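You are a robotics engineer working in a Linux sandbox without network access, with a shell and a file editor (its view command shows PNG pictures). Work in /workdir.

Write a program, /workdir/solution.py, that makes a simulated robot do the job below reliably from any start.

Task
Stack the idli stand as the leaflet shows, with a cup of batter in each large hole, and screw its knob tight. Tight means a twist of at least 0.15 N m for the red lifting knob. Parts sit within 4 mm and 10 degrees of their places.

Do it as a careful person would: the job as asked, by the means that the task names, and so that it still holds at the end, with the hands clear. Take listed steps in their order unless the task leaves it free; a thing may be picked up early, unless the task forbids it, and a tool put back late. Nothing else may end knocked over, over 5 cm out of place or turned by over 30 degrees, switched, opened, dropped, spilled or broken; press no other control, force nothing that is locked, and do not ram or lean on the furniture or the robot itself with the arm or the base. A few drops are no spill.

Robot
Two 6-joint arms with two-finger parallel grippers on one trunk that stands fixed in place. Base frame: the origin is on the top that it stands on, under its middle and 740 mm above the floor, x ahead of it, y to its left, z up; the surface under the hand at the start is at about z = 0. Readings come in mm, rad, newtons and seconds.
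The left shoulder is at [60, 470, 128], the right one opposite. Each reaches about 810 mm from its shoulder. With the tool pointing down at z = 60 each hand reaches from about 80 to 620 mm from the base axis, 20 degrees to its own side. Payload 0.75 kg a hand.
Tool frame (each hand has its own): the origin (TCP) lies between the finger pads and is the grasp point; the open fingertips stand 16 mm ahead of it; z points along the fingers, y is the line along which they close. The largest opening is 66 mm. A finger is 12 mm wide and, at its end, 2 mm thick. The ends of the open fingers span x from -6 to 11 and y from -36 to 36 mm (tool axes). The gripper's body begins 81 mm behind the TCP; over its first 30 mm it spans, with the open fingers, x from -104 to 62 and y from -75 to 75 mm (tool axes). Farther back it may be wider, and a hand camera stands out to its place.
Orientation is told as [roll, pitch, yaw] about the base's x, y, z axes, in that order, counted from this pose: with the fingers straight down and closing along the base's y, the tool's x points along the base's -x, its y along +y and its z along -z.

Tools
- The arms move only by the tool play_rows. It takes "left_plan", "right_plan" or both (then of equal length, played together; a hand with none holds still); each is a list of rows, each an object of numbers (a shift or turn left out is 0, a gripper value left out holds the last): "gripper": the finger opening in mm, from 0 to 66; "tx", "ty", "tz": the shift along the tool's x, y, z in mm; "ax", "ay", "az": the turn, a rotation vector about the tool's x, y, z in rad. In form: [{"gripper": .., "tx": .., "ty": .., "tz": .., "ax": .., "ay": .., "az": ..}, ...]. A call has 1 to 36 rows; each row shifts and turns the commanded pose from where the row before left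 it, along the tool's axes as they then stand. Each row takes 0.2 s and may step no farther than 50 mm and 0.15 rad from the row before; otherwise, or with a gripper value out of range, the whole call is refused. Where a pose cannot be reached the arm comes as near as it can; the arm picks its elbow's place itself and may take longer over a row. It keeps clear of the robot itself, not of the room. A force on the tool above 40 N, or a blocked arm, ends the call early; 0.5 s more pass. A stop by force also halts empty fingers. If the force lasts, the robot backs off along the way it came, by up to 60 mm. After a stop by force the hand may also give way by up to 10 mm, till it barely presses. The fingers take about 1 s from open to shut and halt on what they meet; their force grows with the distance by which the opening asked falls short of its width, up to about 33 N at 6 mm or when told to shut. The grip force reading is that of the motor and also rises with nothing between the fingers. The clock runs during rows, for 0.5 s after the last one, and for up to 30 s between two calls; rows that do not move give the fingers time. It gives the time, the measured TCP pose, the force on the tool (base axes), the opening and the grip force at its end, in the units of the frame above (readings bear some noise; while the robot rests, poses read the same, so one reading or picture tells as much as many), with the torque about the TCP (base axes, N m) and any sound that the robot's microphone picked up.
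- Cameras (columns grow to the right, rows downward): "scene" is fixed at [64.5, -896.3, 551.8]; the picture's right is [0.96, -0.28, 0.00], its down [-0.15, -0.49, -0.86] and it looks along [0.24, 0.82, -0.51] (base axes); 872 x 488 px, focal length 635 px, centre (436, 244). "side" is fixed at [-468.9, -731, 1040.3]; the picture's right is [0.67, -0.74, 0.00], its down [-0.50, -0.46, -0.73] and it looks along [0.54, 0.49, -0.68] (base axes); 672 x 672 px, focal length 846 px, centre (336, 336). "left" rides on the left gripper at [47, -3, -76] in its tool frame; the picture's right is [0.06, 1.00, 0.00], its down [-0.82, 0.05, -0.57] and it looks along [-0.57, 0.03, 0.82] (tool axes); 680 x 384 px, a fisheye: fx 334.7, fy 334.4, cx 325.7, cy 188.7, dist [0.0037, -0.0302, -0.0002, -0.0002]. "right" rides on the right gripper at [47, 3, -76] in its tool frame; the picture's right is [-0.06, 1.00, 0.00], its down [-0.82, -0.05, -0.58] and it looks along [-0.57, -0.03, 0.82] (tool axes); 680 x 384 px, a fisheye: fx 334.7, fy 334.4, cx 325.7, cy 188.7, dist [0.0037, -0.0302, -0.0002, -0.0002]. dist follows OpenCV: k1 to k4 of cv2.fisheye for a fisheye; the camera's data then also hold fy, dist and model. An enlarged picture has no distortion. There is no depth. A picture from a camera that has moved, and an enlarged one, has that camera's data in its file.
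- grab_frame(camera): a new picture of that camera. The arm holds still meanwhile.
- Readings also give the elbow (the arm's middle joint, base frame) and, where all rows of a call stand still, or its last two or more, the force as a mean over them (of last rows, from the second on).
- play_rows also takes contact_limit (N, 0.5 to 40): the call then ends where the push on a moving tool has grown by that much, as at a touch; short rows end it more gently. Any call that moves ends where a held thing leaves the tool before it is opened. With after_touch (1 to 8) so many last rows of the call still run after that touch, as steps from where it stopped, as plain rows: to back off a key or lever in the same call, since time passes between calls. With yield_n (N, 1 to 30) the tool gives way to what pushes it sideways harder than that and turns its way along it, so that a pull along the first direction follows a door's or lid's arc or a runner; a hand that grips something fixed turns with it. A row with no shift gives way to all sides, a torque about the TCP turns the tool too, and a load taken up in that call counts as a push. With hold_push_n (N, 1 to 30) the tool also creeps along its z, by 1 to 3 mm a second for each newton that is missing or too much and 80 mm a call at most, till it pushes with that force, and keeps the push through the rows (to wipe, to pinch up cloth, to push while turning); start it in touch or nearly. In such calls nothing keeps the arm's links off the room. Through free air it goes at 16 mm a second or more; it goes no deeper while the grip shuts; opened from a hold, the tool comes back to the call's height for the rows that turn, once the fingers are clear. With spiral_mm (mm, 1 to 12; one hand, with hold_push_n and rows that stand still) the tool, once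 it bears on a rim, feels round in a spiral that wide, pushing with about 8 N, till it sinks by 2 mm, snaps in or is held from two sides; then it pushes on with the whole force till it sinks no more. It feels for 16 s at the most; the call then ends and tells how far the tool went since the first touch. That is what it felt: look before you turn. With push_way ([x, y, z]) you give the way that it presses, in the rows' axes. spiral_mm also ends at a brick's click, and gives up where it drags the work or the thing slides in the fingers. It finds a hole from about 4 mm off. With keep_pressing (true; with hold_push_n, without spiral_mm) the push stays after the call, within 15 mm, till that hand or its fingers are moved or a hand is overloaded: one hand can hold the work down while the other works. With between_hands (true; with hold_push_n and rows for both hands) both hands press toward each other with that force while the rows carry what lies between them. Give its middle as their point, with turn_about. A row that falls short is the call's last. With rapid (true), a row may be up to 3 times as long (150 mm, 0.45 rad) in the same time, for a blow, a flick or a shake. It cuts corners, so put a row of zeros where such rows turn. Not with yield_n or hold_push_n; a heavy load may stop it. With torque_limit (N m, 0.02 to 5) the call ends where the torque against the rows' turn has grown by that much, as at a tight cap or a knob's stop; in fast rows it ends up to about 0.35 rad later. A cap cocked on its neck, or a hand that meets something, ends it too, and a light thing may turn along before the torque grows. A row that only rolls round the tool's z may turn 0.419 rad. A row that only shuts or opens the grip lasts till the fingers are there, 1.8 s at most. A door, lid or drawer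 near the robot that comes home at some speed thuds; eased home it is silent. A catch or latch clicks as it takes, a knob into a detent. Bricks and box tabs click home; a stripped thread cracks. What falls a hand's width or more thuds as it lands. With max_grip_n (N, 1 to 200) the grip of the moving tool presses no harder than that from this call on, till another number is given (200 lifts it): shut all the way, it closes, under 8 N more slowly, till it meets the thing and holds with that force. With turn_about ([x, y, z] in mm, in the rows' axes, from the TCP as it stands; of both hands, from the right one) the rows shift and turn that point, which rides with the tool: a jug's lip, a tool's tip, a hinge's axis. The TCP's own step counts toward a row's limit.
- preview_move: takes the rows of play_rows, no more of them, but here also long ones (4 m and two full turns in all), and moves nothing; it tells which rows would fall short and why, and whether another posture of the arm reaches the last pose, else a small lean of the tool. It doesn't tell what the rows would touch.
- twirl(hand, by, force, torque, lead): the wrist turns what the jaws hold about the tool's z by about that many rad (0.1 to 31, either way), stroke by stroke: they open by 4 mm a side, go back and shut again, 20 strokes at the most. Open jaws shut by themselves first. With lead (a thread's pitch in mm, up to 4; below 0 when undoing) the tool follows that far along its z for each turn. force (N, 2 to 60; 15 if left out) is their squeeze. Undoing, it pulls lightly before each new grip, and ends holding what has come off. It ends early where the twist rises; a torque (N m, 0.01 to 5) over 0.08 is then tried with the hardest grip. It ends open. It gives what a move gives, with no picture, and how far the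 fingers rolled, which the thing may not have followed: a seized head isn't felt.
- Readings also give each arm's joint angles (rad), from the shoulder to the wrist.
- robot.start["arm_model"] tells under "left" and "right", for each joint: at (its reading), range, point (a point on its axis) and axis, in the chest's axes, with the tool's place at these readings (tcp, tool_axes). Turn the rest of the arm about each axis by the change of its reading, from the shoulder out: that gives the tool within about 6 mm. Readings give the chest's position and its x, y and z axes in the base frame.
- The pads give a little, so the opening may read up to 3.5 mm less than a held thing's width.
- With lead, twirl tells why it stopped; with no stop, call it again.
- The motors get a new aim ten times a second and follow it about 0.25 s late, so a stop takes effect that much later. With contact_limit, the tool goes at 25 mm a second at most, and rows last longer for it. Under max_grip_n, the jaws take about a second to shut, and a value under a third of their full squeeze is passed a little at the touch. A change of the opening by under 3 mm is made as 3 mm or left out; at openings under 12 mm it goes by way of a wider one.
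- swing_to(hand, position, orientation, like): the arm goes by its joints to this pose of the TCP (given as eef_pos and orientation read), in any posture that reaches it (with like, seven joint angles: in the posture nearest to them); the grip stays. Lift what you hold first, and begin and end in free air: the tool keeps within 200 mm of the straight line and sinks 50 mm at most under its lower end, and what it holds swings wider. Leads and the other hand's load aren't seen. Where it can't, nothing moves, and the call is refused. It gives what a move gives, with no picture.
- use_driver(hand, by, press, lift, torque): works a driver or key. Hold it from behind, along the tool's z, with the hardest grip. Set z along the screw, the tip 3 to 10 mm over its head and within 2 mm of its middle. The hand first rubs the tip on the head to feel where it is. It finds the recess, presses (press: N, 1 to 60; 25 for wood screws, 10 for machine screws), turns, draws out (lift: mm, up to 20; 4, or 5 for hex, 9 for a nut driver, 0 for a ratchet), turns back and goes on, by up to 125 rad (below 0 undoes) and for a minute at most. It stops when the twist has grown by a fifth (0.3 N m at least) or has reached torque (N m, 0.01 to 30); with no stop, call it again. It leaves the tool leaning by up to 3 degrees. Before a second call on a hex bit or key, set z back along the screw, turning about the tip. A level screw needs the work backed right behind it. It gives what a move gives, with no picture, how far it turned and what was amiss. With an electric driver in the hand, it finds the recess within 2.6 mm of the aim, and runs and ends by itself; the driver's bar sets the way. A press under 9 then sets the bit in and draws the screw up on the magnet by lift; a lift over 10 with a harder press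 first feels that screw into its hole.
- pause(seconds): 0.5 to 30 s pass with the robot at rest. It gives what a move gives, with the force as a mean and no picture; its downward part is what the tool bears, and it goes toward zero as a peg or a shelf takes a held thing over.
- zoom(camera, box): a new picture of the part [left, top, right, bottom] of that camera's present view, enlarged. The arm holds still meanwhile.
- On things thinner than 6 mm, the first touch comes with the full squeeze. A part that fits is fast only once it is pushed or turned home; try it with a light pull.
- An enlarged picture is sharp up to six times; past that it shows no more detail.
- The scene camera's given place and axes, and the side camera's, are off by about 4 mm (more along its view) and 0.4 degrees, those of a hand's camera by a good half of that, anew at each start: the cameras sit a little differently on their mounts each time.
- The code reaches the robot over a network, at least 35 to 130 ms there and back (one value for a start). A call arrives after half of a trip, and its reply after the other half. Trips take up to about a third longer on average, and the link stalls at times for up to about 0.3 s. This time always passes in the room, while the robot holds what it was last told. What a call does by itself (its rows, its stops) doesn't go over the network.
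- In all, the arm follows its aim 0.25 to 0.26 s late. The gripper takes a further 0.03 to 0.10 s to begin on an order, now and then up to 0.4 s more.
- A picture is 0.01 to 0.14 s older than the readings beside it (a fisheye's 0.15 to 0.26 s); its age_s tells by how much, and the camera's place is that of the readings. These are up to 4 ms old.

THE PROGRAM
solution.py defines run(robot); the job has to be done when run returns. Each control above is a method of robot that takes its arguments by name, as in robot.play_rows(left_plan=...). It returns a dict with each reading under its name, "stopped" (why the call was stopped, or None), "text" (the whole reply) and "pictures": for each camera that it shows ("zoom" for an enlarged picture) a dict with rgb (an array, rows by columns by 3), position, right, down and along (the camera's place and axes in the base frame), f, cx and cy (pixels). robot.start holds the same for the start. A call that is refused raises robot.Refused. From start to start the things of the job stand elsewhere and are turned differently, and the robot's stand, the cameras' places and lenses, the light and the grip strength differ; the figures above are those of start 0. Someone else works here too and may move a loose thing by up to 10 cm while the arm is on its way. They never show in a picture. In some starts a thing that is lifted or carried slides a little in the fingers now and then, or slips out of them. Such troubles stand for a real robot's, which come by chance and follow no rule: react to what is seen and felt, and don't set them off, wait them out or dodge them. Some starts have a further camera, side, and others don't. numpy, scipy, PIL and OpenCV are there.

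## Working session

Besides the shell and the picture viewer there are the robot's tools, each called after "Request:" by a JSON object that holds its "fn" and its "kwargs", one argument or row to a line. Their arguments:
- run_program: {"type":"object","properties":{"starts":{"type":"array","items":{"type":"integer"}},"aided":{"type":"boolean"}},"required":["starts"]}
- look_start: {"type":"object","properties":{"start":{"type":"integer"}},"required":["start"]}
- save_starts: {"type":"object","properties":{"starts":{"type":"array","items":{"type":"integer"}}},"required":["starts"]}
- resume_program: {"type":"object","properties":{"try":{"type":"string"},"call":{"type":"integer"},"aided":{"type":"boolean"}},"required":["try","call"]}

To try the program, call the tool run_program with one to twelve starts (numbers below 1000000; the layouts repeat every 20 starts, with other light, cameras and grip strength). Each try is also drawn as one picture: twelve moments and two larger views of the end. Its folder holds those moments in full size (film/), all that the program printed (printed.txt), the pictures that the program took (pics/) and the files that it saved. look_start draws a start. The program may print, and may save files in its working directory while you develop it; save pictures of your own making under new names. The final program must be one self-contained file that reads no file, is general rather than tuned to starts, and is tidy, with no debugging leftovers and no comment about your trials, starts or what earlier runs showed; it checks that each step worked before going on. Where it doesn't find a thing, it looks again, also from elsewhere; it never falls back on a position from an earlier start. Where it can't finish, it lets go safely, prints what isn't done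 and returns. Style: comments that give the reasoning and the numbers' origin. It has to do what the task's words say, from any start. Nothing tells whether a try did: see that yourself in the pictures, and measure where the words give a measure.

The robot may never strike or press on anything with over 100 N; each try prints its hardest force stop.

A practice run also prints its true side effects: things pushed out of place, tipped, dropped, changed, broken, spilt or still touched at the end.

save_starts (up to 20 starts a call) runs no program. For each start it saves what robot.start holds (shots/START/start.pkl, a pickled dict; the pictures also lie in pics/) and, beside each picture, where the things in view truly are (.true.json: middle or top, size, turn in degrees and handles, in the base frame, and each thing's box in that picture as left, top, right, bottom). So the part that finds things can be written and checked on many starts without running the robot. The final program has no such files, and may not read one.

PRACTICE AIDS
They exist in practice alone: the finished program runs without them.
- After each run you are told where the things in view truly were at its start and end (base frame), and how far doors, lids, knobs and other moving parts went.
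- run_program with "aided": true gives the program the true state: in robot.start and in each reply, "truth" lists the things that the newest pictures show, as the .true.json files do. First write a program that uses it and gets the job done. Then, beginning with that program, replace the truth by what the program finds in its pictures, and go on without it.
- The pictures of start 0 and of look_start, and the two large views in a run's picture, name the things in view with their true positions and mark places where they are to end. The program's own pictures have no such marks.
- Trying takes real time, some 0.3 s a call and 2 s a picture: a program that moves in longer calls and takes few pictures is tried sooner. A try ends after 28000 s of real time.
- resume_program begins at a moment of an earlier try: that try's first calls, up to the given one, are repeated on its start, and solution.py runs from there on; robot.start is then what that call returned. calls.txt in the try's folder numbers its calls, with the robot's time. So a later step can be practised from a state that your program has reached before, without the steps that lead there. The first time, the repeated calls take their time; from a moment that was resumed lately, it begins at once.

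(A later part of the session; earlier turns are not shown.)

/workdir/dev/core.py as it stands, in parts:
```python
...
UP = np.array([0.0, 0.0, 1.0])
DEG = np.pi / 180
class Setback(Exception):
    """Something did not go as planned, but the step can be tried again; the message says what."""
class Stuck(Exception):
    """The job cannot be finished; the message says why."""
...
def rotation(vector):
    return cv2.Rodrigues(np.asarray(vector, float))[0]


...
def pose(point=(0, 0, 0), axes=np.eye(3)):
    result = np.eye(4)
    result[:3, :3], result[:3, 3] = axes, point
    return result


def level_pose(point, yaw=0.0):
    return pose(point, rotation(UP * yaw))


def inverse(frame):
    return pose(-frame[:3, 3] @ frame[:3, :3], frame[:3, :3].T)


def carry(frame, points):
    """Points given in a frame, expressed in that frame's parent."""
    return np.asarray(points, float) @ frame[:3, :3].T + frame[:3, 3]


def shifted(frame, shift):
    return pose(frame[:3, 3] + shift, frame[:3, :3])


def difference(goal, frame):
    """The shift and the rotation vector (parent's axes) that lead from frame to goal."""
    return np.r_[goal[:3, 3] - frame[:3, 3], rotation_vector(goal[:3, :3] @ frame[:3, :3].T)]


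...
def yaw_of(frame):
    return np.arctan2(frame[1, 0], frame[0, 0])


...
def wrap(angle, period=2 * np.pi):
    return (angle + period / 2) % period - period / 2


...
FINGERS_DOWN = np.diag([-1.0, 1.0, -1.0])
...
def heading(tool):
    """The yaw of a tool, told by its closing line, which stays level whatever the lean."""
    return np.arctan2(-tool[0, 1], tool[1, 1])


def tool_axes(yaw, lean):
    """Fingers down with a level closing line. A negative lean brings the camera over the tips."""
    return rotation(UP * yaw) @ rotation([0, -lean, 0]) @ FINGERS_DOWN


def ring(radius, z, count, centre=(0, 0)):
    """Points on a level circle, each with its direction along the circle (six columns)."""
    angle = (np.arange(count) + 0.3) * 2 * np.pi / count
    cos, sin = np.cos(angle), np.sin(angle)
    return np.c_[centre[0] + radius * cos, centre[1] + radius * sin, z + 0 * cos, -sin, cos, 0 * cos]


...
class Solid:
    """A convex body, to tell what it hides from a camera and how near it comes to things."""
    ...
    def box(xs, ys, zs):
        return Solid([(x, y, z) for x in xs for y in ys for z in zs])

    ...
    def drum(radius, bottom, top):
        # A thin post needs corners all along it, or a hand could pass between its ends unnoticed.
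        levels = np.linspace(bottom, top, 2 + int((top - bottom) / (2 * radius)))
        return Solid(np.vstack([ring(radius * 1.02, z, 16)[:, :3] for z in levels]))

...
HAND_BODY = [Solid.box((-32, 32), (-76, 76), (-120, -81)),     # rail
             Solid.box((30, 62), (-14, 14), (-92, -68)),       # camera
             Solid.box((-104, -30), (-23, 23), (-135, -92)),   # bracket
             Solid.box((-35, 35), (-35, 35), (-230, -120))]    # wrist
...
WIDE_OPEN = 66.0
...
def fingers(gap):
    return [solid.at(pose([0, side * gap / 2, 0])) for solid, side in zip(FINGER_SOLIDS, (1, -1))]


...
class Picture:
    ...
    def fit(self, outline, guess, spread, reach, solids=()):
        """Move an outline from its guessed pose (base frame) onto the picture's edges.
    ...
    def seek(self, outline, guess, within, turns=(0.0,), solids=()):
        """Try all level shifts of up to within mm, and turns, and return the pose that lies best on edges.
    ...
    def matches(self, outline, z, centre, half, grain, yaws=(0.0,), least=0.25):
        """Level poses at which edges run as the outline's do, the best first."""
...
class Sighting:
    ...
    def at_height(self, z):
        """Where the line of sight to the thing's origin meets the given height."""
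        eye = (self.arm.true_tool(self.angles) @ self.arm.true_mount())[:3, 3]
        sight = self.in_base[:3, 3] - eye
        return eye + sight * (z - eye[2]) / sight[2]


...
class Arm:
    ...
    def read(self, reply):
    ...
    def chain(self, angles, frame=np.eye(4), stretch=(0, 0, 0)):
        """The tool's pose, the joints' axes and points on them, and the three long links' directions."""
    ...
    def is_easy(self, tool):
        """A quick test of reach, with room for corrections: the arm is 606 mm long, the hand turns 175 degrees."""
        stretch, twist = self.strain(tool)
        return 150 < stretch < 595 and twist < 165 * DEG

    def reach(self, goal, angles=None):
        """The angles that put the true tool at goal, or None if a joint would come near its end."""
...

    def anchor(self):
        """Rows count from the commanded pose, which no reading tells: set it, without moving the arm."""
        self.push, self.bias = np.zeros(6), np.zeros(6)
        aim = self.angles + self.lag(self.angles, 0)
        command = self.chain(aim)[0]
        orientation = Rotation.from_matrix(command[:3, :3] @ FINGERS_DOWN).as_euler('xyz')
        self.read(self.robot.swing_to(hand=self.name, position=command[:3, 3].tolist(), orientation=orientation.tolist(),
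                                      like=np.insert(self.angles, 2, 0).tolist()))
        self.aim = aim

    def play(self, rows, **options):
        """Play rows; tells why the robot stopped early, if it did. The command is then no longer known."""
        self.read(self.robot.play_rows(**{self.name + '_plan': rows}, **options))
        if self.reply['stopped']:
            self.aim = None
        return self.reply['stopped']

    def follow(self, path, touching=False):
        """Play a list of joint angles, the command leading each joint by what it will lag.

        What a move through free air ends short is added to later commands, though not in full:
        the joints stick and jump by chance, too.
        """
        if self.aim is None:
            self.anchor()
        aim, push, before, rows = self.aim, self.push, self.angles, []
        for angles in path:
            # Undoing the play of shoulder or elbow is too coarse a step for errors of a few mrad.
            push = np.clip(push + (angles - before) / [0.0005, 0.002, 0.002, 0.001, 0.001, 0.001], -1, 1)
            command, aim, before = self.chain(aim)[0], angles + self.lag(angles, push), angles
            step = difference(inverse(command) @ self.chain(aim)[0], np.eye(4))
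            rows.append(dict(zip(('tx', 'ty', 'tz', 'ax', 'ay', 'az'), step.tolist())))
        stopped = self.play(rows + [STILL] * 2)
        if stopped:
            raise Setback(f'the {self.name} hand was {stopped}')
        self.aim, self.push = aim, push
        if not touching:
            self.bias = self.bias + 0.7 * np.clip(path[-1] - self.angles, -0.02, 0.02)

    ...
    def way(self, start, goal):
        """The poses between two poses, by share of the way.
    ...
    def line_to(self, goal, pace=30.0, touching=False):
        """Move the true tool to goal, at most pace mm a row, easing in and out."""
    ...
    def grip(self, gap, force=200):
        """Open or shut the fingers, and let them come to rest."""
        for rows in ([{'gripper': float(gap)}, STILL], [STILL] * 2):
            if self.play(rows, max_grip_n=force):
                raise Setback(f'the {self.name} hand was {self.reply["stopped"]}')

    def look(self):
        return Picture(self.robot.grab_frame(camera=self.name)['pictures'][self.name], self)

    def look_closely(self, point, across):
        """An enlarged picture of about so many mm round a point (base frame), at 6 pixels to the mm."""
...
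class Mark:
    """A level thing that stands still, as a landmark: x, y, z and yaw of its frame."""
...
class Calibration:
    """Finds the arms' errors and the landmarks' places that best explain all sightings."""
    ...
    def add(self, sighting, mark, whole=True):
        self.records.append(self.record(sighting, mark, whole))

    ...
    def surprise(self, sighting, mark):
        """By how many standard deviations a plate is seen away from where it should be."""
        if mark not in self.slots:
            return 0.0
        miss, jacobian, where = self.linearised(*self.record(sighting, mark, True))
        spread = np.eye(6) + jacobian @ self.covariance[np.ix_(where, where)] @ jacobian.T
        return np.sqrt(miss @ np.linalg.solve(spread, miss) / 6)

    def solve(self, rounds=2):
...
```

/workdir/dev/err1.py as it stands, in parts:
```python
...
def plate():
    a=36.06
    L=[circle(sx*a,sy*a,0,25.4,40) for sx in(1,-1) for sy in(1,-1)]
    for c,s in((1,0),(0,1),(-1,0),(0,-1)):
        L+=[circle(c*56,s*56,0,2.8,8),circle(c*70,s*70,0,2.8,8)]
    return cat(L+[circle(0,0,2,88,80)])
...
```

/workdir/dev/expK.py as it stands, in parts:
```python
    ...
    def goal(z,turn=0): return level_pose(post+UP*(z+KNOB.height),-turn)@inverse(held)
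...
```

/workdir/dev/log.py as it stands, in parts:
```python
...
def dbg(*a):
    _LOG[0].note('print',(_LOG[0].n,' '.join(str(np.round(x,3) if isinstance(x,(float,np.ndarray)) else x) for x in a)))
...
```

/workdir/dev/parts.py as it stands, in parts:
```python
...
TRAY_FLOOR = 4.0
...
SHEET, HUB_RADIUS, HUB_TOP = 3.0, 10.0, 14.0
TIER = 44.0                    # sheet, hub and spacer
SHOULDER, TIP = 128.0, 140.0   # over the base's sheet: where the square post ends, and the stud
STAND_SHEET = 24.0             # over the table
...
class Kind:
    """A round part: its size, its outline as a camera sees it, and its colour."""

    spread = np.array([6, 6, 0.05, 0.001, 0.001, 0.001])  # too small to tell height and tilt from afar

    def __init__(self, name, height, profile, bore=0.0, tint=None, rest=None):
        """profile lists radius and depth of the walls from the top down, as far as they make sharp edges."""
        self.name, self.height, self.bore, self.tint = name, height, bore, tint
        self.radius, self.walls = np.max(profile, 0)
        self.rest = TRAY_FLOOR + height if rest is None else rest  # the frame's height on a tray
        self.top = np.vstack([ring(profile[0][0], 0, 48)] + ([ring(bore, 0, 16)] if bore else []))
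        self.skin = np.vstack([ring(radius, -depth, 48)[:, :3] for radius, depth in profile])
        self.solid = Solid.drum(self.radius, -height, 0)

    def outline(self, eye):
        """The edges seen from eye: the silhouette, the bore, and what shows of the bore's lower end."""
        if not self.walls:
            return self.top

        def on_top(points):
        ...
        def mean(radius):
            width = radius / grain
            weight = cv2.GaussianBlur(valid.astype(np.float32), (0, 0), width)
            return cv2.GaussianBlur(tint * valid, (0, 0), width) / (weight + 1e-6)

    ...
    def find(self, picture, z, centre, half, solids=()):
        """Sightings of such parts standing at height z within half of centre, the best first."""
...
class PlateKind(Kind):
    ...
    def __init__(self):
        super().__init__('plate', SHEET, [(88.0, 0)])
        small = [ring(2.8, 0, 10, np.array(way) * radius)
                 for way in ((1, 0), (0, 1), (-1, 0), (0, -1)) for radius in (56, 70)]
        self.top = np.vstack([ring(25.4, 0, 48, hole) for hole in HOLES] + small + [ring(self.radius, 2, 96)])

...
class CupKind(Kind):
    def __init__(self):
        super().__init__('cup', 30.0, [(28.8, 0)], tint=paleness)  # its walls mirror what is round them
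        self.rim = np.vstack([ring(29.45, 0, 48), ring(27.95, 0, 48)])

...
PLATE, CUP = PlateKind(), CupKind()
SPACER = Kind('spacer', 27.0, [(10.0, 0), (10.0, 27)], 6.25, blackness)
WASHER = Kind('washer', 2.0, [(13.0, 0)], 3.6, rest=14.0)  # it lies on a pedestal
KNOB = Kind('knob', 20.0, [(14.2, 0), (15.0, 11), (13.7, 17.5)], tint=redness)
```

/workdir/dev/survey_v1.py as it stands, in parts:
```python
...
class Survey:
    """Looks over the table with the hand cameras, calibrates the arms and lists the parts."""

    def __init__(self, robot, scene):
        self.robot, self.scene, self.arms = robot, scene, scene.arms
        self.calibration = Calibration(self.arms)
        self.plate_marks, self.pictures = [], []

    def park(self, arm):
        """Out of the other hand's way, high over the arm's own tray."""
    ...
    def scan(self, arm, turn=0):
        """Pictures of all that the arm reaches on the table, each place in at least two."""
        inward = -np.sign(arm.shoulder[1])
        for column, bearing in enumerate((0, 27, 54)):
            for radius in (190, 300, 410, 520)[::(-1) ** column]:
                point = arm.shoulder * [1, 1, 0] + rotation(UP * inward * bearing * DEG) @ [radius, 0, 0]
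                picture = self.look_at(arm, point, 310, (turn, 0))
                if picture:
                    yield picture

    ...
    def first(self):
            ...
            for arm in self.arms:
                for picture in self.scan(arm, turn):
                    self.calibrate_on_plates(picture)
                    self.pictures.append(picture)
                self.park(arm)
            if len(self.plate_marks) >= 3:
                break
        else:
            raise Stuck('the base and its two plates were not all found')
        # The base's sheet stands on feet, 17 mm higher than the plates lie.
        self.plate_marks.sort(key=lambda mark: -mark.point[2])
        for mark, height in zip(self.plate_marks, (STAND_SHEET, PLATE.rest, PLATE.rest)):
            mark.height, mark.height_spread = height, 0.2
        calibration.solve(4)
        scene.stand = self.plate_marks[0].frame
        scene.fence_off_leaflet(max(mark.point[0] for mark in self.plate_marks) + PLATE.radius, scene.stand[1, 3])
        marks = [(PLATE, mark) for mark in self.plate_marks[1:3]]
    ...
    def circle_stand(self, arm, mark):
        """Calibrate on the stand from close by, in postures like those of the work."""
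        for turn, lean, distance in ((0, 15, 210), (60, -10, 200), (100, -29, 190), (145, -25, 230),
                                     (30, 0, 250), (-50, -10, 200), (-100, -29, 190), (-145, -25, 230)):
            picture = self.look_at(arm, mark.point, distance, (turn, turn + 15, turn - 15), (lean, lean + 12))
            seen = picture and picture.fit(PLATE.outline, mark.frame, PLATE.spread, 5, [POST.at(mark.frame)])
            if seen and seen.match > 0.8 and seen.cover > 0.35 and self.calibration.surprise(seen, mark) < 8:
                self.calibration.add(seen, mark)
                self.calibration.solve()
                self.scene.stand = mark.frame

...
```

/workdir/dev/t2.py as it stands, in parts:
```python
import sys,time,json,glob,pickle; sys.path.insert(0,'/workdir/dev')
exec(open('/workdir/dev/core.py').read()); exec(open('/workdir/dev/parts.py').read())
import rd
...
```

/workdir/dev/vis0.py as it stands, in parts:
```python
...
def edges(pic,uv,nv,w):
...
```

```bash
cd /workdir && cp dev/scene.py dev/scene_v1.py && python3 - <<'E'
import re
p='dev/parts.py'; s=open(p).read()
s=s.replace('''    spread = np.array([6, 6, 0.05, 0.001, 0.001, 0.001])  # too small to tell height and tilt from afar

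    def __init__(self, name, height, profile, bore=0.0, tint=None, rest=None):
        """profile lists radius and depth of the walls from the top down, as far as they make sharp edges."""
        self.name, self.height, self.bore, self.tint = name, height, bore, tint
        self.radius, self.walls = np.max(profile, 0)
''','''    spread = np.array([6, 6, 0.05, 0.001, 0.001, 0.001])  # too small to tell height and tilt from afar

    def __init__(self, name, height, profile, bore=0.0, tint=None, rest=None):
        """profile lists radius and depth of the walls from the top down, as far as they make sharp edges."""
        self.name, self.height, self.bore, self.tint = name, height, bore, tint
        self.radius, self.walls = np.max(profile, 0)
        # From close by, walls do tell them.
        self.close_spread = np.array([3, 3, 3, 0.03, 0.03, 0.001]) if self.walls else self.spread
''')
s=s.replace('''        super().__init__('plate', SHEET, [(88.0, 0)])
''','''        super().__init__('plate', SHEET, [(88.0, 0)])
        self.close_spread = np.array([3, 3, 3, 0.06, 0.06, 0.06])
''')
s=s.replace('''        self.rim = np.vstack''','''        self.close_spread = np.array([3, 3, 3, 0.001, 0.001, 0.001])
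        self.rim = np.vstack''')
s=s.replace("KNOB = Kind('knob', 20.0,","KNOB = Kind('knob', 21.0,")
open(p,'w').write(s)
p='dev/core.py'; s=open(p).read()
s=s.replace('''        self.read(self.robot.swing_to(hand=self.name, position=command[:3, 3].tolist(), orientation=orientation.tolist(),
                                      like=np.insert(self.angles, 2, 0).tolist()))
        self.aim = aim
''','''        self.call(self.robot.swing_to, hand=self.name, position=command[:3, 3].tolist(),
                  orientation=orientation.tolist(), like=np.insert(self.angles, 2, 0).tolist())
        self.aim = aim
''')
s=s.replace('''    def anchor(self):''','''    def call(self, control, **arguments):
        try:
            self.read(control(**arguments))
        except self.robot.Refused as refusal:
            raise Setback(f'a move of the {self.name} hand was refused: {refusal}')

    def anchor(self):''')
s=s.replace('''        self.read(self.robot.play_rows(**{self.name + '_plan': rows}, **options))
''','''        self.call(self.robot.play_rows, **{self.name + '_plan': rows}, **options)
''')
s=s.replace("raise Setback(f'the {self.name} hand was {stopped}')","raise Setback(stopped)")
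s=s.replace('''raise Setback(f'the {self.name} hand was {self.reply["stopped"]}')''','''raise Setback(self.reply['stopped'])''')
open(p,'w').write(s)
E
cat > dev/scene.py <<'E'

# ---------------------------------------------------------------- what is where

HUB = Solid.drum(HUB_RADIUS, 0, HUB_TOP)
POST = Solid.drum(5.7, -TIP, 0)  # from its tip down, as wide as the square's diagonal
TIERS = Solid.drum(PLATE.radius, -2 * TIER - STAND_SHEET, 0)  # from the uppermost sheet down
# Someone may move a loose part at any time, so the hands travel above the tallest everywhere.
CLUTTER_TOP = CUP.rest
CLUTTER = Solid.box((-500, 1200), (-1000, 1000), (-50, CLUTTER_TOP))
# The robot's own feet on the table: the trunk's at the origin and the arms' under the shoulders.
ROBOT_FEET = [Solid.drum(60, 0, 130)] + [Solid.drum(90, 0, 140).at(pose([60, y, 0])) for y in (470, -470)]


class Part:
    """A part and its pose: in the base frame, in its plate's when stacked, in the tool's when held."""

    def __init__(self, kind, frame):
        self.kind, self.frame = kind, frame

    @property
    def point(self):
        return self.frame[:3, 3].copy()

    def solids(self, parent=np.eye(4)):
        return [solid.at(parent @ self.frame) for solid in [self.kind.solid] + [HUB] * (self.kind is PLATE)]


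class Stand:
    """The stand as far as it is stacked."""

    def __init__(self, base):
        self.plate = base                   # the sheet of the uppermost plate
        self.tip = shifted(base, UP * TIP)  # the post's tip, turned as its square is
        self.parts = []                     # what sits on the uppermost plate

    def on_axis(self, z):
        return np.r_[self.tip[:2, 3], z]

    def turn_to_post(self, yaw):
        return wrap(yaw_of(self.tip) - yaw, np.pi / 2)

    def set_plate(self, frame):
        """A 9 mm hole lets a plate turn by 8 degrees on the 8 mm post; the base is one with it."""
        play = 8 * DEG * (frame[2, 3] > STAND_SHEET + 1)
        yaw = yaw_of(frame) + np.clip(self.turn_to_post(yaw_of(frame)), -play, play)
        self.plate, self.tip = frame, level_pose([*frame[:2, 3], self.tip[2, 3]], yaw)

    def set_tip(self, frame):
        self.tip = frame
        self.plate = level_pose(self.on_axis(self.plate[2, 3]), yaw_of(self.plate))

    def outline(self, eye):
        """The uppermost plate's edges, and the rims of the cups that cover its holes."""
        return np.vstack([PLATE.top] + [CUP.outline(eye - part.point) + np.r_[part.point, 0, 0, 0]
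                                        for part in self.parts if part.kind is CUP])

    def solids(self, without=()):
        """The parts are set a little low, so that none hides its own rim."""
        parts = [solid for part in self.parts for solid in part.solids(shifted(self.plate, -0.5 * UP))]
        return parts + [solid.at(frame) for solid, frame in ((HUB, self.plate), (TIERS, self.plate), (POST, self.tip))
                        if solid not in without]


class Scene:
    """The things on the table as last seen, and how the hands get round them."""

    def __init__(self, arms):
        self.arms, self.loose, self.stand = arms, [], None
        self.held = dict.fromkeys(arms)
        # Until the parts are found: everything lower than the post, with 25 mm for the arms' errors.
        self.unknown = [Solid.box((120, 700), (-700, 700), (0, STAND_SHEET + TIP + 25))]
        self.fence_off_leaflet(470, 0)

    def fence_off_leaflet(self, foot_x, middle_y):
        """The leaflet stands behind the parts; it is under 400 mm wide and leans back by over 15 degrees."""
        self.leaflet = Solid([(x + 0.27 * z, middle_y + y, z)
                              for x in (foot_x, foot_x + 200) for y in (-220, 220) for z in (0, 330)])

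    def load(self, arm):
        """What the hand holds, as solids in the tool frame."""
        return self.held[arm].solids() if self.held[arm] else []

    def things(self, without=()):
        solids = [solid for part in self.loose if part not in without for solid in part.solids()]
        return solids + (self.stand.solids(without) if self.stand else [])

    def obstacles(self, arm, without=()):
        others = [solid.at(other.tool) for other in self.arms if other is not arm
                  for solid in HAND_BODY + fingers(other.gap) + self.load(other)]
        fixed = self.unknown + ROBOT_FEET + [self.leaflet] + [CLUTTER] * (CLUTTER not in without)
        return self.things(without) + others + fixed

    @staticmethod
    def clearance(tool, hand, obstacles):
        """The least distance between solids that ride on the tool and the obstacles."""
        corners = carry(tool, np.vstack([solid.corners for solid in hand]))
        distances = [solid.distance(corners).min() for solid in obstacles]
        near = [solid.corners for solid, distance in zip(obstacles, distances) if distance < 110]
        if near:
            points = carry(inverse(tool), np.vstack(near))
            distances += [solid.distance(points).min() for solid in hand]
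        return min(distances)

    def best_poses(self, arm, options, without=(), room=2.0):
        """Of (cost, poses) options, the poses that the arm reaches with the most room to spare."""
        hand, obstacles, rated = HAND_BODY + fingers(WIDE_OPEN), self.obstacles(arm, without), []
        for cost, poses in options:
            if all(arm.is_easy(tool) for tool in poses):
                stretch, twist = np.max([arm.strain(tool) for tool in poses], 0)
                free = min(self.clearance(tool, hand, obstacles) for tool in poses)
                # In mm of room: more than 15 gains nothing; the ends of the arm's ranges cost a little.
                strain = max(stretch - 560, 0) / 8 + max(twist / DEG - 140, 0) / 6
                rated.append((cost + strain - min(free, 15), free, poses))
        for _, free, poses in sorted(rated, key=lambda option: option[0]):
            if free > room and all(arm.reach(tool) is not None for tool in poses):
                return poses
        raise Setback(f'the {arm.name} hand has no room or reach at {options[0][1][0][:3, 3].round()}')

    def route(self, arm, goal):
        """The shortest clear way to goal, by poses above and round its two ends."""
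        hand, obstacles = HAND_BODY + fingers(arm.gap) + self.load(arm), self.obstacles(arm)
        ends = [arm.tool, goal]
        # The way keeps 12 mm from everything, except that it may narrow toward an end that is closer.
        margins = [min(self.clearance(tool, hand, obstacles) - 1.5, 12) for tool in ends]

        def is_clear(tool):
            aside = [np.linalg.norm(difference(end, tool) * [1, 1, 0, 100, 100, 100]) for end in ends]
            wanted = min(12, *(margin + 0.1 * distance for margin, distance in zip(margins, aside)))
            return arm.strain(tool)[0] < 599.5 and self.clearance(tool, hand, obstacles) >= wanted

        def is_open(first, second):
            at, span = arm.way(first, second), difference(second, first)
            shares = np.linspace(0, 1, 3 + int(np.linalg.norm(span[:3]) / 10 + np.linalg.norm(span[3:]) / 0.07))
            return all(is_clear(at(share)) for offset in (2, 0, 3, 1) for share in shares[1:-1][offset::4])

        if is_open(*ends):
            return [goal]
        shifts = [UP * z for z in (15, 30, 50, 80, 120, 170)]
        for radius, z in ((35, 0), (25, 30), (80, 0), (80, 40), (150, 0), (150, 90)):
            shifts += list(ring(radius, z, 10)[:, :3])
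        nodes = ends + [tool for tool in (shifted(end, shift) for end in ends for shift in shifts)
                        if is_clear(tool) and arm.is_easy(tool)]
        points = np.array([tool[:3, 3] for tool in nodes])
        lengths = 40 + np.linalg.norm((points[:, None] - points) * [1, 1, 1.5], axis=2)
        checked = set()
        while True:  # legs are checked only once they lie on the shortest way that is left
            total, previous = dijkstra(lengths, indices=0, return_predecessors=True)
            if np.isinf(total[1]):
                raise Setback(f'the {arm.name} hand finds no clear way to {goal[:3, 3].round()}')
            order = [1]
            while order[0] != 0:
                order.insert(0, previous[order[0]])
            for leg in zip(order, order[1:]):
                if leg not in checked and not is_open(nodes[leg[0]], nodes[leg[1]]):
                    lengths[leg] = lengths[leg[::-1]] = 0  # no leg
                    break
                checked.add(leg)
            else:
                return [nodes[index] for index in order[1:]]

    def lift(self, arm, z):
        """If the fingers or their load are lower than z: straight up, to 6 mm above it."""
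        lowest = min(carry(arm.tool, solid.corners)[:, 2].min() for solid in fingers(arm.gap) + self.load(arm))
        if lowest < z:
            arm.line_to(shifted(arm.tool, UP * (z + 6 - lowest)), 10)

    def travel(self, arm, goal):
        self.lift(arm, CLUTTER_TOP + 5)
        for tool in self.route(arm, goal):
            arm.line_to(tool, 20 if self.held[arm] else 35)

    def park(self, arm):
        """Out of the other hand's way, high over the arm's own tray; what it holds stays level."""
        point = np.array([arm.shoulder[0] + 190, 0.9 * arm.shoulder[1], 240])
        axes = rotation(-UP * heading(arm.tool)) @ arm.tool[:3, :3] if self.held[arm] else FINGERS_DOWN
        if np.linalg.norm(arm.tool[:3, 3] - point) > 60:
            self.travel(arm, pose(point, axes))

    def viewpoint(self, arm, point, distance, turns, leans):
        """A pose from which the camera sees point in the band of its picture that the fingers leave free."""
        sight = np.array([-np.sin(18 * DEG), 0, np.cos(18 * DEG)])
        bearing = np.arctan2(*(point - arm.shoulder)[1::-1])
        options = []
        for rank, (lean, turn) in enumerate(itertools.product(leans, turns)):
            axes = tool_axes(bearing + turn * DEG, lean * DEG)
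            options.append((20 * rank, [pose(point - axes @ (distance * sight + arm.mount[:3, 3]), axes)]))
        try:
            return self.best_poses(arm, options, room=12)[0]
        except Setback:
            return None
E
cat > dev/survey.py <<'E'

# ---------------------------------------------------------------- finding the parts

def level_distance(first, second):
    return np.hypot(*(first[:2] - second[:2]))


class Survey:
    """Looks over the table with the hand cameras, calibrates the arms and lists the parts."""

    def __init__(self, scene):
        self.scene, self.arms = scene, scene.arms
        self.calibration = Calibration(self.arms)
        self.plate_marks, self.pictures = [], []
        self.misses = []  # places where a part was expected and not seen

    def look_at(self, arm, point, distance, turns=(0, 40, -40), leans=(-18, 0, 15, 30)):
        tool = self.scene.viewpoint(arm, np.asarray(point, float), distance, turns, leans)
        if tool is None:
            return None
        self.scene.travel(arm, tool)
        return arm.look()

    def look_round(self, arm, point, distance):
        """Pictures of one place from up to three sides."""
        for turn in (0, 70, -70):
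            picture = self.look_at(arm, point, distance, (turn, turn + 20, turn - 20), (-10, 5, -25, 20))
            if picture:
                yield picture

    def scan(self, arm, turn=0):
        """Pictures of all that the arm reaches on the table, each place in at least two."""
        inward = -np.sign(arm.shoulder[1])
        for column, bearing in enumerate((0, 27, 54)):
            for radius in (190, 300, 410, 520)[::(-1) ** column]:
                point = arm.shoulder * [1, 1, 0] + rotation(UP * inward * bearing * DEG) @ [radius, 0, 0]
                picture = self.look_at(arm, point, 310, (turn, 0))
                if picture:
                    yield picture

    def calibrate_on_plates(self, picture):
        camera = picture.camera
        for seen in PLATE.find(picture, 14, camera[:3, 3] + 120 * camera[:3, 2], 260):
            if seen.match < 0.8:  # true plates match better; the leaflet's drawings reach 0.73
                continue
            frame = seen.in_base
            # Two plates are never within 90 mm of each other.
            mark = next((mark for mark in self.plate_marks if level_distance(mark.point, frame[:3, 3]) < 90), None)
            if mark is None or self.calibration.surprise(seen, mark) > 5:  # new, or it was moved
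                self.plate_marks = [other for other in self.plate_marks if other is not mark]
                mark = Mark([*frame[:2, 3], 14], yaw_of(frame), 10)
                self.plate_marks.append(mark)
            self.calibration.add(seen, mark)
            self.calibration.solve(3)

    def sightings(self, kind, picture):
        """The parts of this kind in a picture that are neither drawn on the leaflet nor on the stand."""
        scene = self.scene
        return [seen for seen in kind.find(picture, kind.rest, picture.camera[:3, 3], 260)
                if scene.leaflet.distance(seen.at_height(kind.rest)[None])[0] > 0
                and level_distance(seen.at_height(kind.rest), scene.stand.tip[:3, 3]) > PLATE.radius]

    @staticmethod
    def agreed(kind, sightings):
        """Groups of sightings that put a part on the same spot, the surest first."""
        groups = []
        for seen in sightings:
            point = seen.at_height(kind.rest)
            group = next((group for group in groups if level_distance(group[0].at_height(kind.rest), point) < 9), None)
            groups.append([seen]) if group is None else group.append(seen)
        return sorted((group for group in groups if len(group) > 1),
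                      key=lambda group: -sum(seen.match ** 4 for seen in group))

    def first(self):
        scene, calibration = self.scene, self.calibration
        for arm in self.arms:
            self.calibrate_on_plates(arm.whole_picture)
        for arm in self.arms:
            scene.park(arm)
        for turn in (0, 50, -50):
            for arm in self.arms:
                for picture in self.scan(arm, turn):
                    self.calibrate_on_plates(picture)
                    self.pictures.append(picture)
                scene.park(arm)
            if len(self.plate_marks) >= 3:
                break
        else:
            raise Stuck('the base and its two plates were not all found')
        # The base's sheet stands on feet, 17 mm higher than the plates lie.
        self.plate_marks.sort(key=lambda mark: -mark.point[2])
        for mark, height in zip(self.plate_marks, (STAND_SHEET, PLATE.rest, PLATE.rest)):
            mark.height, mark.height_spread = height, 0.2
        calibration.solve(4)
        base = self.plate_marks[0]
        scene.stand = Stand(base.frame)
        scene.fence_off_leaflet(max(mark.point[0] for mark in self.plate_marks) + PLATE.radius, base.point[1])
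        marks = [(PLATE, mark) for mark in self.plate_marks[1:3]]
        for kind, count in ((CUP, 12), (SPACER, 3), (WASHER, 1), (KNOB, 1)):
            groups = self.agreed(kind, [seen for picture in self.pictures for seen in self.sightings(kind, picture)])
            dbg('groups', kind.name, [(len(g), *g[0].at_height(kind.rest)[:2].round().astype(int).tolist()) for g in groups])
            for group in groups[:count]:
                marks.append((kind, Mark(group[0].at_height(kind.rest), height_spread=0.3)))
                for seen in group:
                    calibration.add(seen, marks[-1][1], whole=False)
        calibration.solve(4)
        scene.stand = Stand(base.frame)
        scene.loose = [Part(kind, mark.frame) for kind, mark in marks]
        scene.unknown = []

    def search(self, arm, kind, near=None):
        """Look for a part that is not on the list, round a place first and then all over the table.

        Where a close look has just shown nothing, a find counts only if there is no other.
        """
        scene, sightings, unlisted = self.scene, [], []
        nearby = [] if near is None else self.look_round(arm, [*near[:2], kind.rest], 290)
        for picture in itertools.chain(nearby, self.scan(arm, 0), self.scan(arm, 50)):
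            sightings += self.sightings(kind, picture)
            found = [Part(kind, self.resting_pose(kind, group)) for group in self.agreed(kind, sightings)]
            unlisted = [part for part in found if all(
                level_distance(part.point, other.point) > kind.radius for other in scene.loose if other.kind is kind)]
            fresh = [part for part in unlisted if all(level_distance(part.point, miss) > 4 for miss in self.misses)]
            if fresh:
                unlisted = fresh
                break
        dbg('search', kind.name, near, [part.point for part in unlisted])
        scene.loose += unlisted[:1]

    @staticmethod
    def resting_pose(kind, group):
        """Where a group's lines of sight meet best: with the part as it was laid out, on a tray or on the table."""
        def scatter(z):
            return np.std([seen.at_height(z) for seen in group], axis=0).sum()

        z = min((kind.rest, TRAY_FLOOR + kind.height, kind.height), key=lambda z: scatter(z) + 0.3 * (z != kind.rest))
        return level_pose(np.mean([seen.at_height(z) for seen in group], axis=0), yaw_of(group[0].in_base))

    def sight_stand(self, picture):
        """Correct the stand's place by a picture from close by; tells whether it shows the stand there."""
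        scene, stand = self.scene, self.scene.stand
        solids = stand.solids([TIERS]) + [solid.at(picture.tool) for solid in scene.load(picture.arm)]
        seen = picture.fit(stand.outline, stand.plate, [4, 4, 0.3, 0.002, 0.002, 0.05], 4, solids)
        dbg('stand', seen and (round(seen.match, 2), round(seen.cover, 2), difference(seen.in_base, stand.plate)[[0, 1, 5]].round(3)))
        if seen is None or seen.match < 0.55:
            return False
        stand.set_plate(level_pose(seen.at_height(stand.plate[2, 3]), yaw_of(seen.in_base)))
        return True

    def sight_post(self, arm):
        """Correct the stand's place by an enlarged picture of the post's top, which is surer than a plate's."""
        stand = self.scene.stand
        picture = arm.look_closely(stand.tip[:3, 3], 30)
        solids = [solid for part in stand.parts if part.kind is WASHER for solid in part.solids(stand.plate)]
        guess = picture.seek(post_outline, stand.tip, 4, np.arange(-8, 9, 2) * DEG, solids)
        seen = picture.fit(post_outline, guess, [2, 2, 0.05, 0.001, 0.001, 0.05], 0.4, solids)
        dbg('post', seen and (round(seen.match, 2), round(seen.cover, 2), difference(seen.in_base, stand.tip)[[0, 1, 5]].round(3)))
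        if seen is None or seen.match < 0.55:
            return False
        stand.set_tip(level_pose(seen.at_height(stand.tip[2, 3]), yaw_of(seen.in_base)))
        return True

    def find_stand(self, arm):
        """Find the stand from above, even if it was moved by 10 cm."""
        stand = self.scene.stand
        for picture in self.look_round(arm, stand.plate[:3, 3], 260):
            if self.sight_stand(picture):
                return
            known = stand.plate
            outline = stand.outline(UP * 260)
            for guess in picture.matches(outline, known[2, 3], known[:3, 3], 130, 2.0, np.arange(0, 360, 6) * DEG, 0.1)[:3]:
                stand.set_plate(guess)
                if self.sight_stand(picture):
                    return
            stand.set_plate(known)
        raise Setback('the stand is not to be seen')

    def circle_stand(self, arm, mark):
        """Calibrate on the stand from close by, in postures like those of the work."""
        for turn, lean, distance in ((0, 15, 210), (60, -10, 200), (100, -29, 190), (145, -25, 230),
                                     (30, 0, 250), (-50, -10, 200), (-100, -29, 190), (-145, -25, 230)):
            picture = self.look_at(arm, mark.point, distance, (turn, turn + 15, turn - 15), (lean, lean + 12))
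            seen = picture and picture.fit(PLATE.outline, mark.frame, PLATE.spread, 5, self.scene.stand.solids([TIERS]))
            dbg('circle', seen and (round(seen.match, 2), round(seen.cover, 2), round(self.calibration.surprise(seen, mark), 1)))
            if seen and seen.match > 0.8 and seen.cover > 0.35 and self.calibration.surprise(seen, mark) < 8:
                self.calibration.add(seen, mark)
                self.calibration.solve()
                self.scene.stand = Stand(level_pose([*mark.point[:2], STAND_SHEET], mark.state[3]))

    def free_spot(self):
        """Where both arms can work on the stand, and its feet stay off the green trays and the parts."""
        scene = self.scene
        points = np.array([(x, y, 5.0) for x in range(90, 340, 6) for y in range(-200, 201, 3)])
        votes = np.zeros(len(points))
        for picture in self.pictures:
            colours, shown = picture.colours(points, scene.things())
            votes += shown * np.sign(colours[:, 1] - colours[:, 0] - 4)
        trays = points[votes > 0]

        def merit(spot):
            room = min(np.linalg.norm(trays[:, :2] - spot[:2], axis=1).min(initial=999),
                       *(level_distance(part.point, spot) - part.kind.radius for part in scene.loose))
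            # The feet stand out to 84 mm. A vertical hand reaches 532 mm from its shoulder at the knob's
            # height. Nearer than x = 220 the trunk begins to crowd the hands.
            beyond = max(max(level_distance(arm.shoulder, spot) for arm in self.arms) - 518, 0)
            return min(room, 91) - beyond - 0.05 * level_distance(spot, np.array([220, 5]))

        spot = max((np.array([x, y, STAND_SHEET]) for x in range(180, 241, 5) for y in range(-60, 61, 2)), key=merit)
        dbg('spot', spot, merit(spot), np.linalg.norm(trays[:, :2] - spot[:2], axis=1).min(initial=999))
        return spot
E
```

```text
(no output)
```

```bash
cd /workdir && wc -l dev/core.py dev/parts.py dev/scene.py dev/survey.py dev/job.py && grep -n "def call\|close_spread\|21.0" dev/core.py dev/parts.py && grep -n "^class \|    def " dev/scene.py dev/survey.py
```

```text
  728 dev/core.py
  141 dev/parts.py
  190 dev/scene.py
  210 dev/survey.py
  227 dev/job.py
 1496 total
dev/core.py:514:    def call(self, control, **arguments):
dev/parts.py:25:        self.close_spread = np.array([3, 3, 3, 0.03, 0.03, 0.001]) if self.walls else self.spread
dev/parts.py:110:        self.close_spread = np.array([3, 3, 3, 0.06, 0.06, 0.06])
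dev/parts.py:122:        self.close_spread = np.array([3, 3, 3, 0.001, 0.001, 0.001])
dev/parts.py:141:KNOB = Kind('knob', 21.0, [(14.2, 0), (15.0, 11), (13.7, 17.5)], tint=redness)
dev/scene.py:14:class Part:
dev/scene.py:17:    def __init__(self, kind, frame):
dev/scene.py:21:    def point(self):
dev/scene.py:24:    def solids(self, parent=np.eye(4)):
dev/scene.py:28:class Stand:
dev/scene.py:31:    def __init__(self, base):
dev/scene.py:36:    def on_axis(self, z):
dev/scene.py:39:    def turn_to_post(self, yaw):
dev/scene.py:42:    def set_plate(self, frame):
dev/scene.py:48:    def set_tip(self, frame):
dev/scene.py:52:    def outline(self, eye):
dev/scene.py:57:    def solids(self, without=()):
dev/scene.py:64:class Scene:
dev/scene.py:67:    def __init__(self, arms):
dev/scene.py:74:    def fence_off_leaflet(self, foot_x, middle_y):
dev/scene.py:79:    def load(self, arm):
dev/scene.py:83:    def things(self, without=()):
dev/scene.py:87:    def obstacles(self, arm, without=()):
dev/scene.py:94:    def clearance(tool, hand, obstacles):
dev/scene.py:104:    def best_poses(self, arm, options, without=(), room=2.0):
dev/scene.py:119:    def route(self, arm, goal):
dev/scene.py:126:        def is_clear(tool):
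dev/scene.py:131:        def is_open(first, second):
dev/scene.py:161:    def lift(self, arm, z):
dev/scene.py:167:    def travel(self, arm, goal):
dev/scene.py:172:    def park(self, arm):
dev/scene.py:179:    def viewpoint(self, arm, point, distance, turns, leans):
dev/survey.py:8:class Survey:
dev/survey.py:11:    def __init__(self, scene):
dev/survey.py:17:    def look_at(self, arm, point, distance, turns=(0, 40, -40), leans=(-18, 0, 15, 30)):
dev/survey.py:24:    def look_round(self, arm, point, distance):
dev/survey.py:31:    def scan(self, arm, turn=0):
dev/survey.py:41:    def calibrate_on_plates(self, picture):
dev/survey.py:56:    def sightings(self, kind, picture):
dev/survey.py:64:    def agreed(kind, sightings):
dev/survey.py:74:    def first(self):
dev/survey.py:111:    def search(self, arm, kind, near=None):
dev/survey.py:131:    def resting_pose(kind, group):
dev/survey.py:133:        def scatter(z):
dev/survey.py:139:    def sight_stand(self, picture):
dev/survey.py:150:    def sight_post(self, arm):
dev/survey.py:163:    def find_stand(self, arm):
dev/survey.py:178:    def circle_stand(self, arm, mark):
dev/survey.py:190:    def free_spot(self):
dev/survey.py:200:        def merit(spot):
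```

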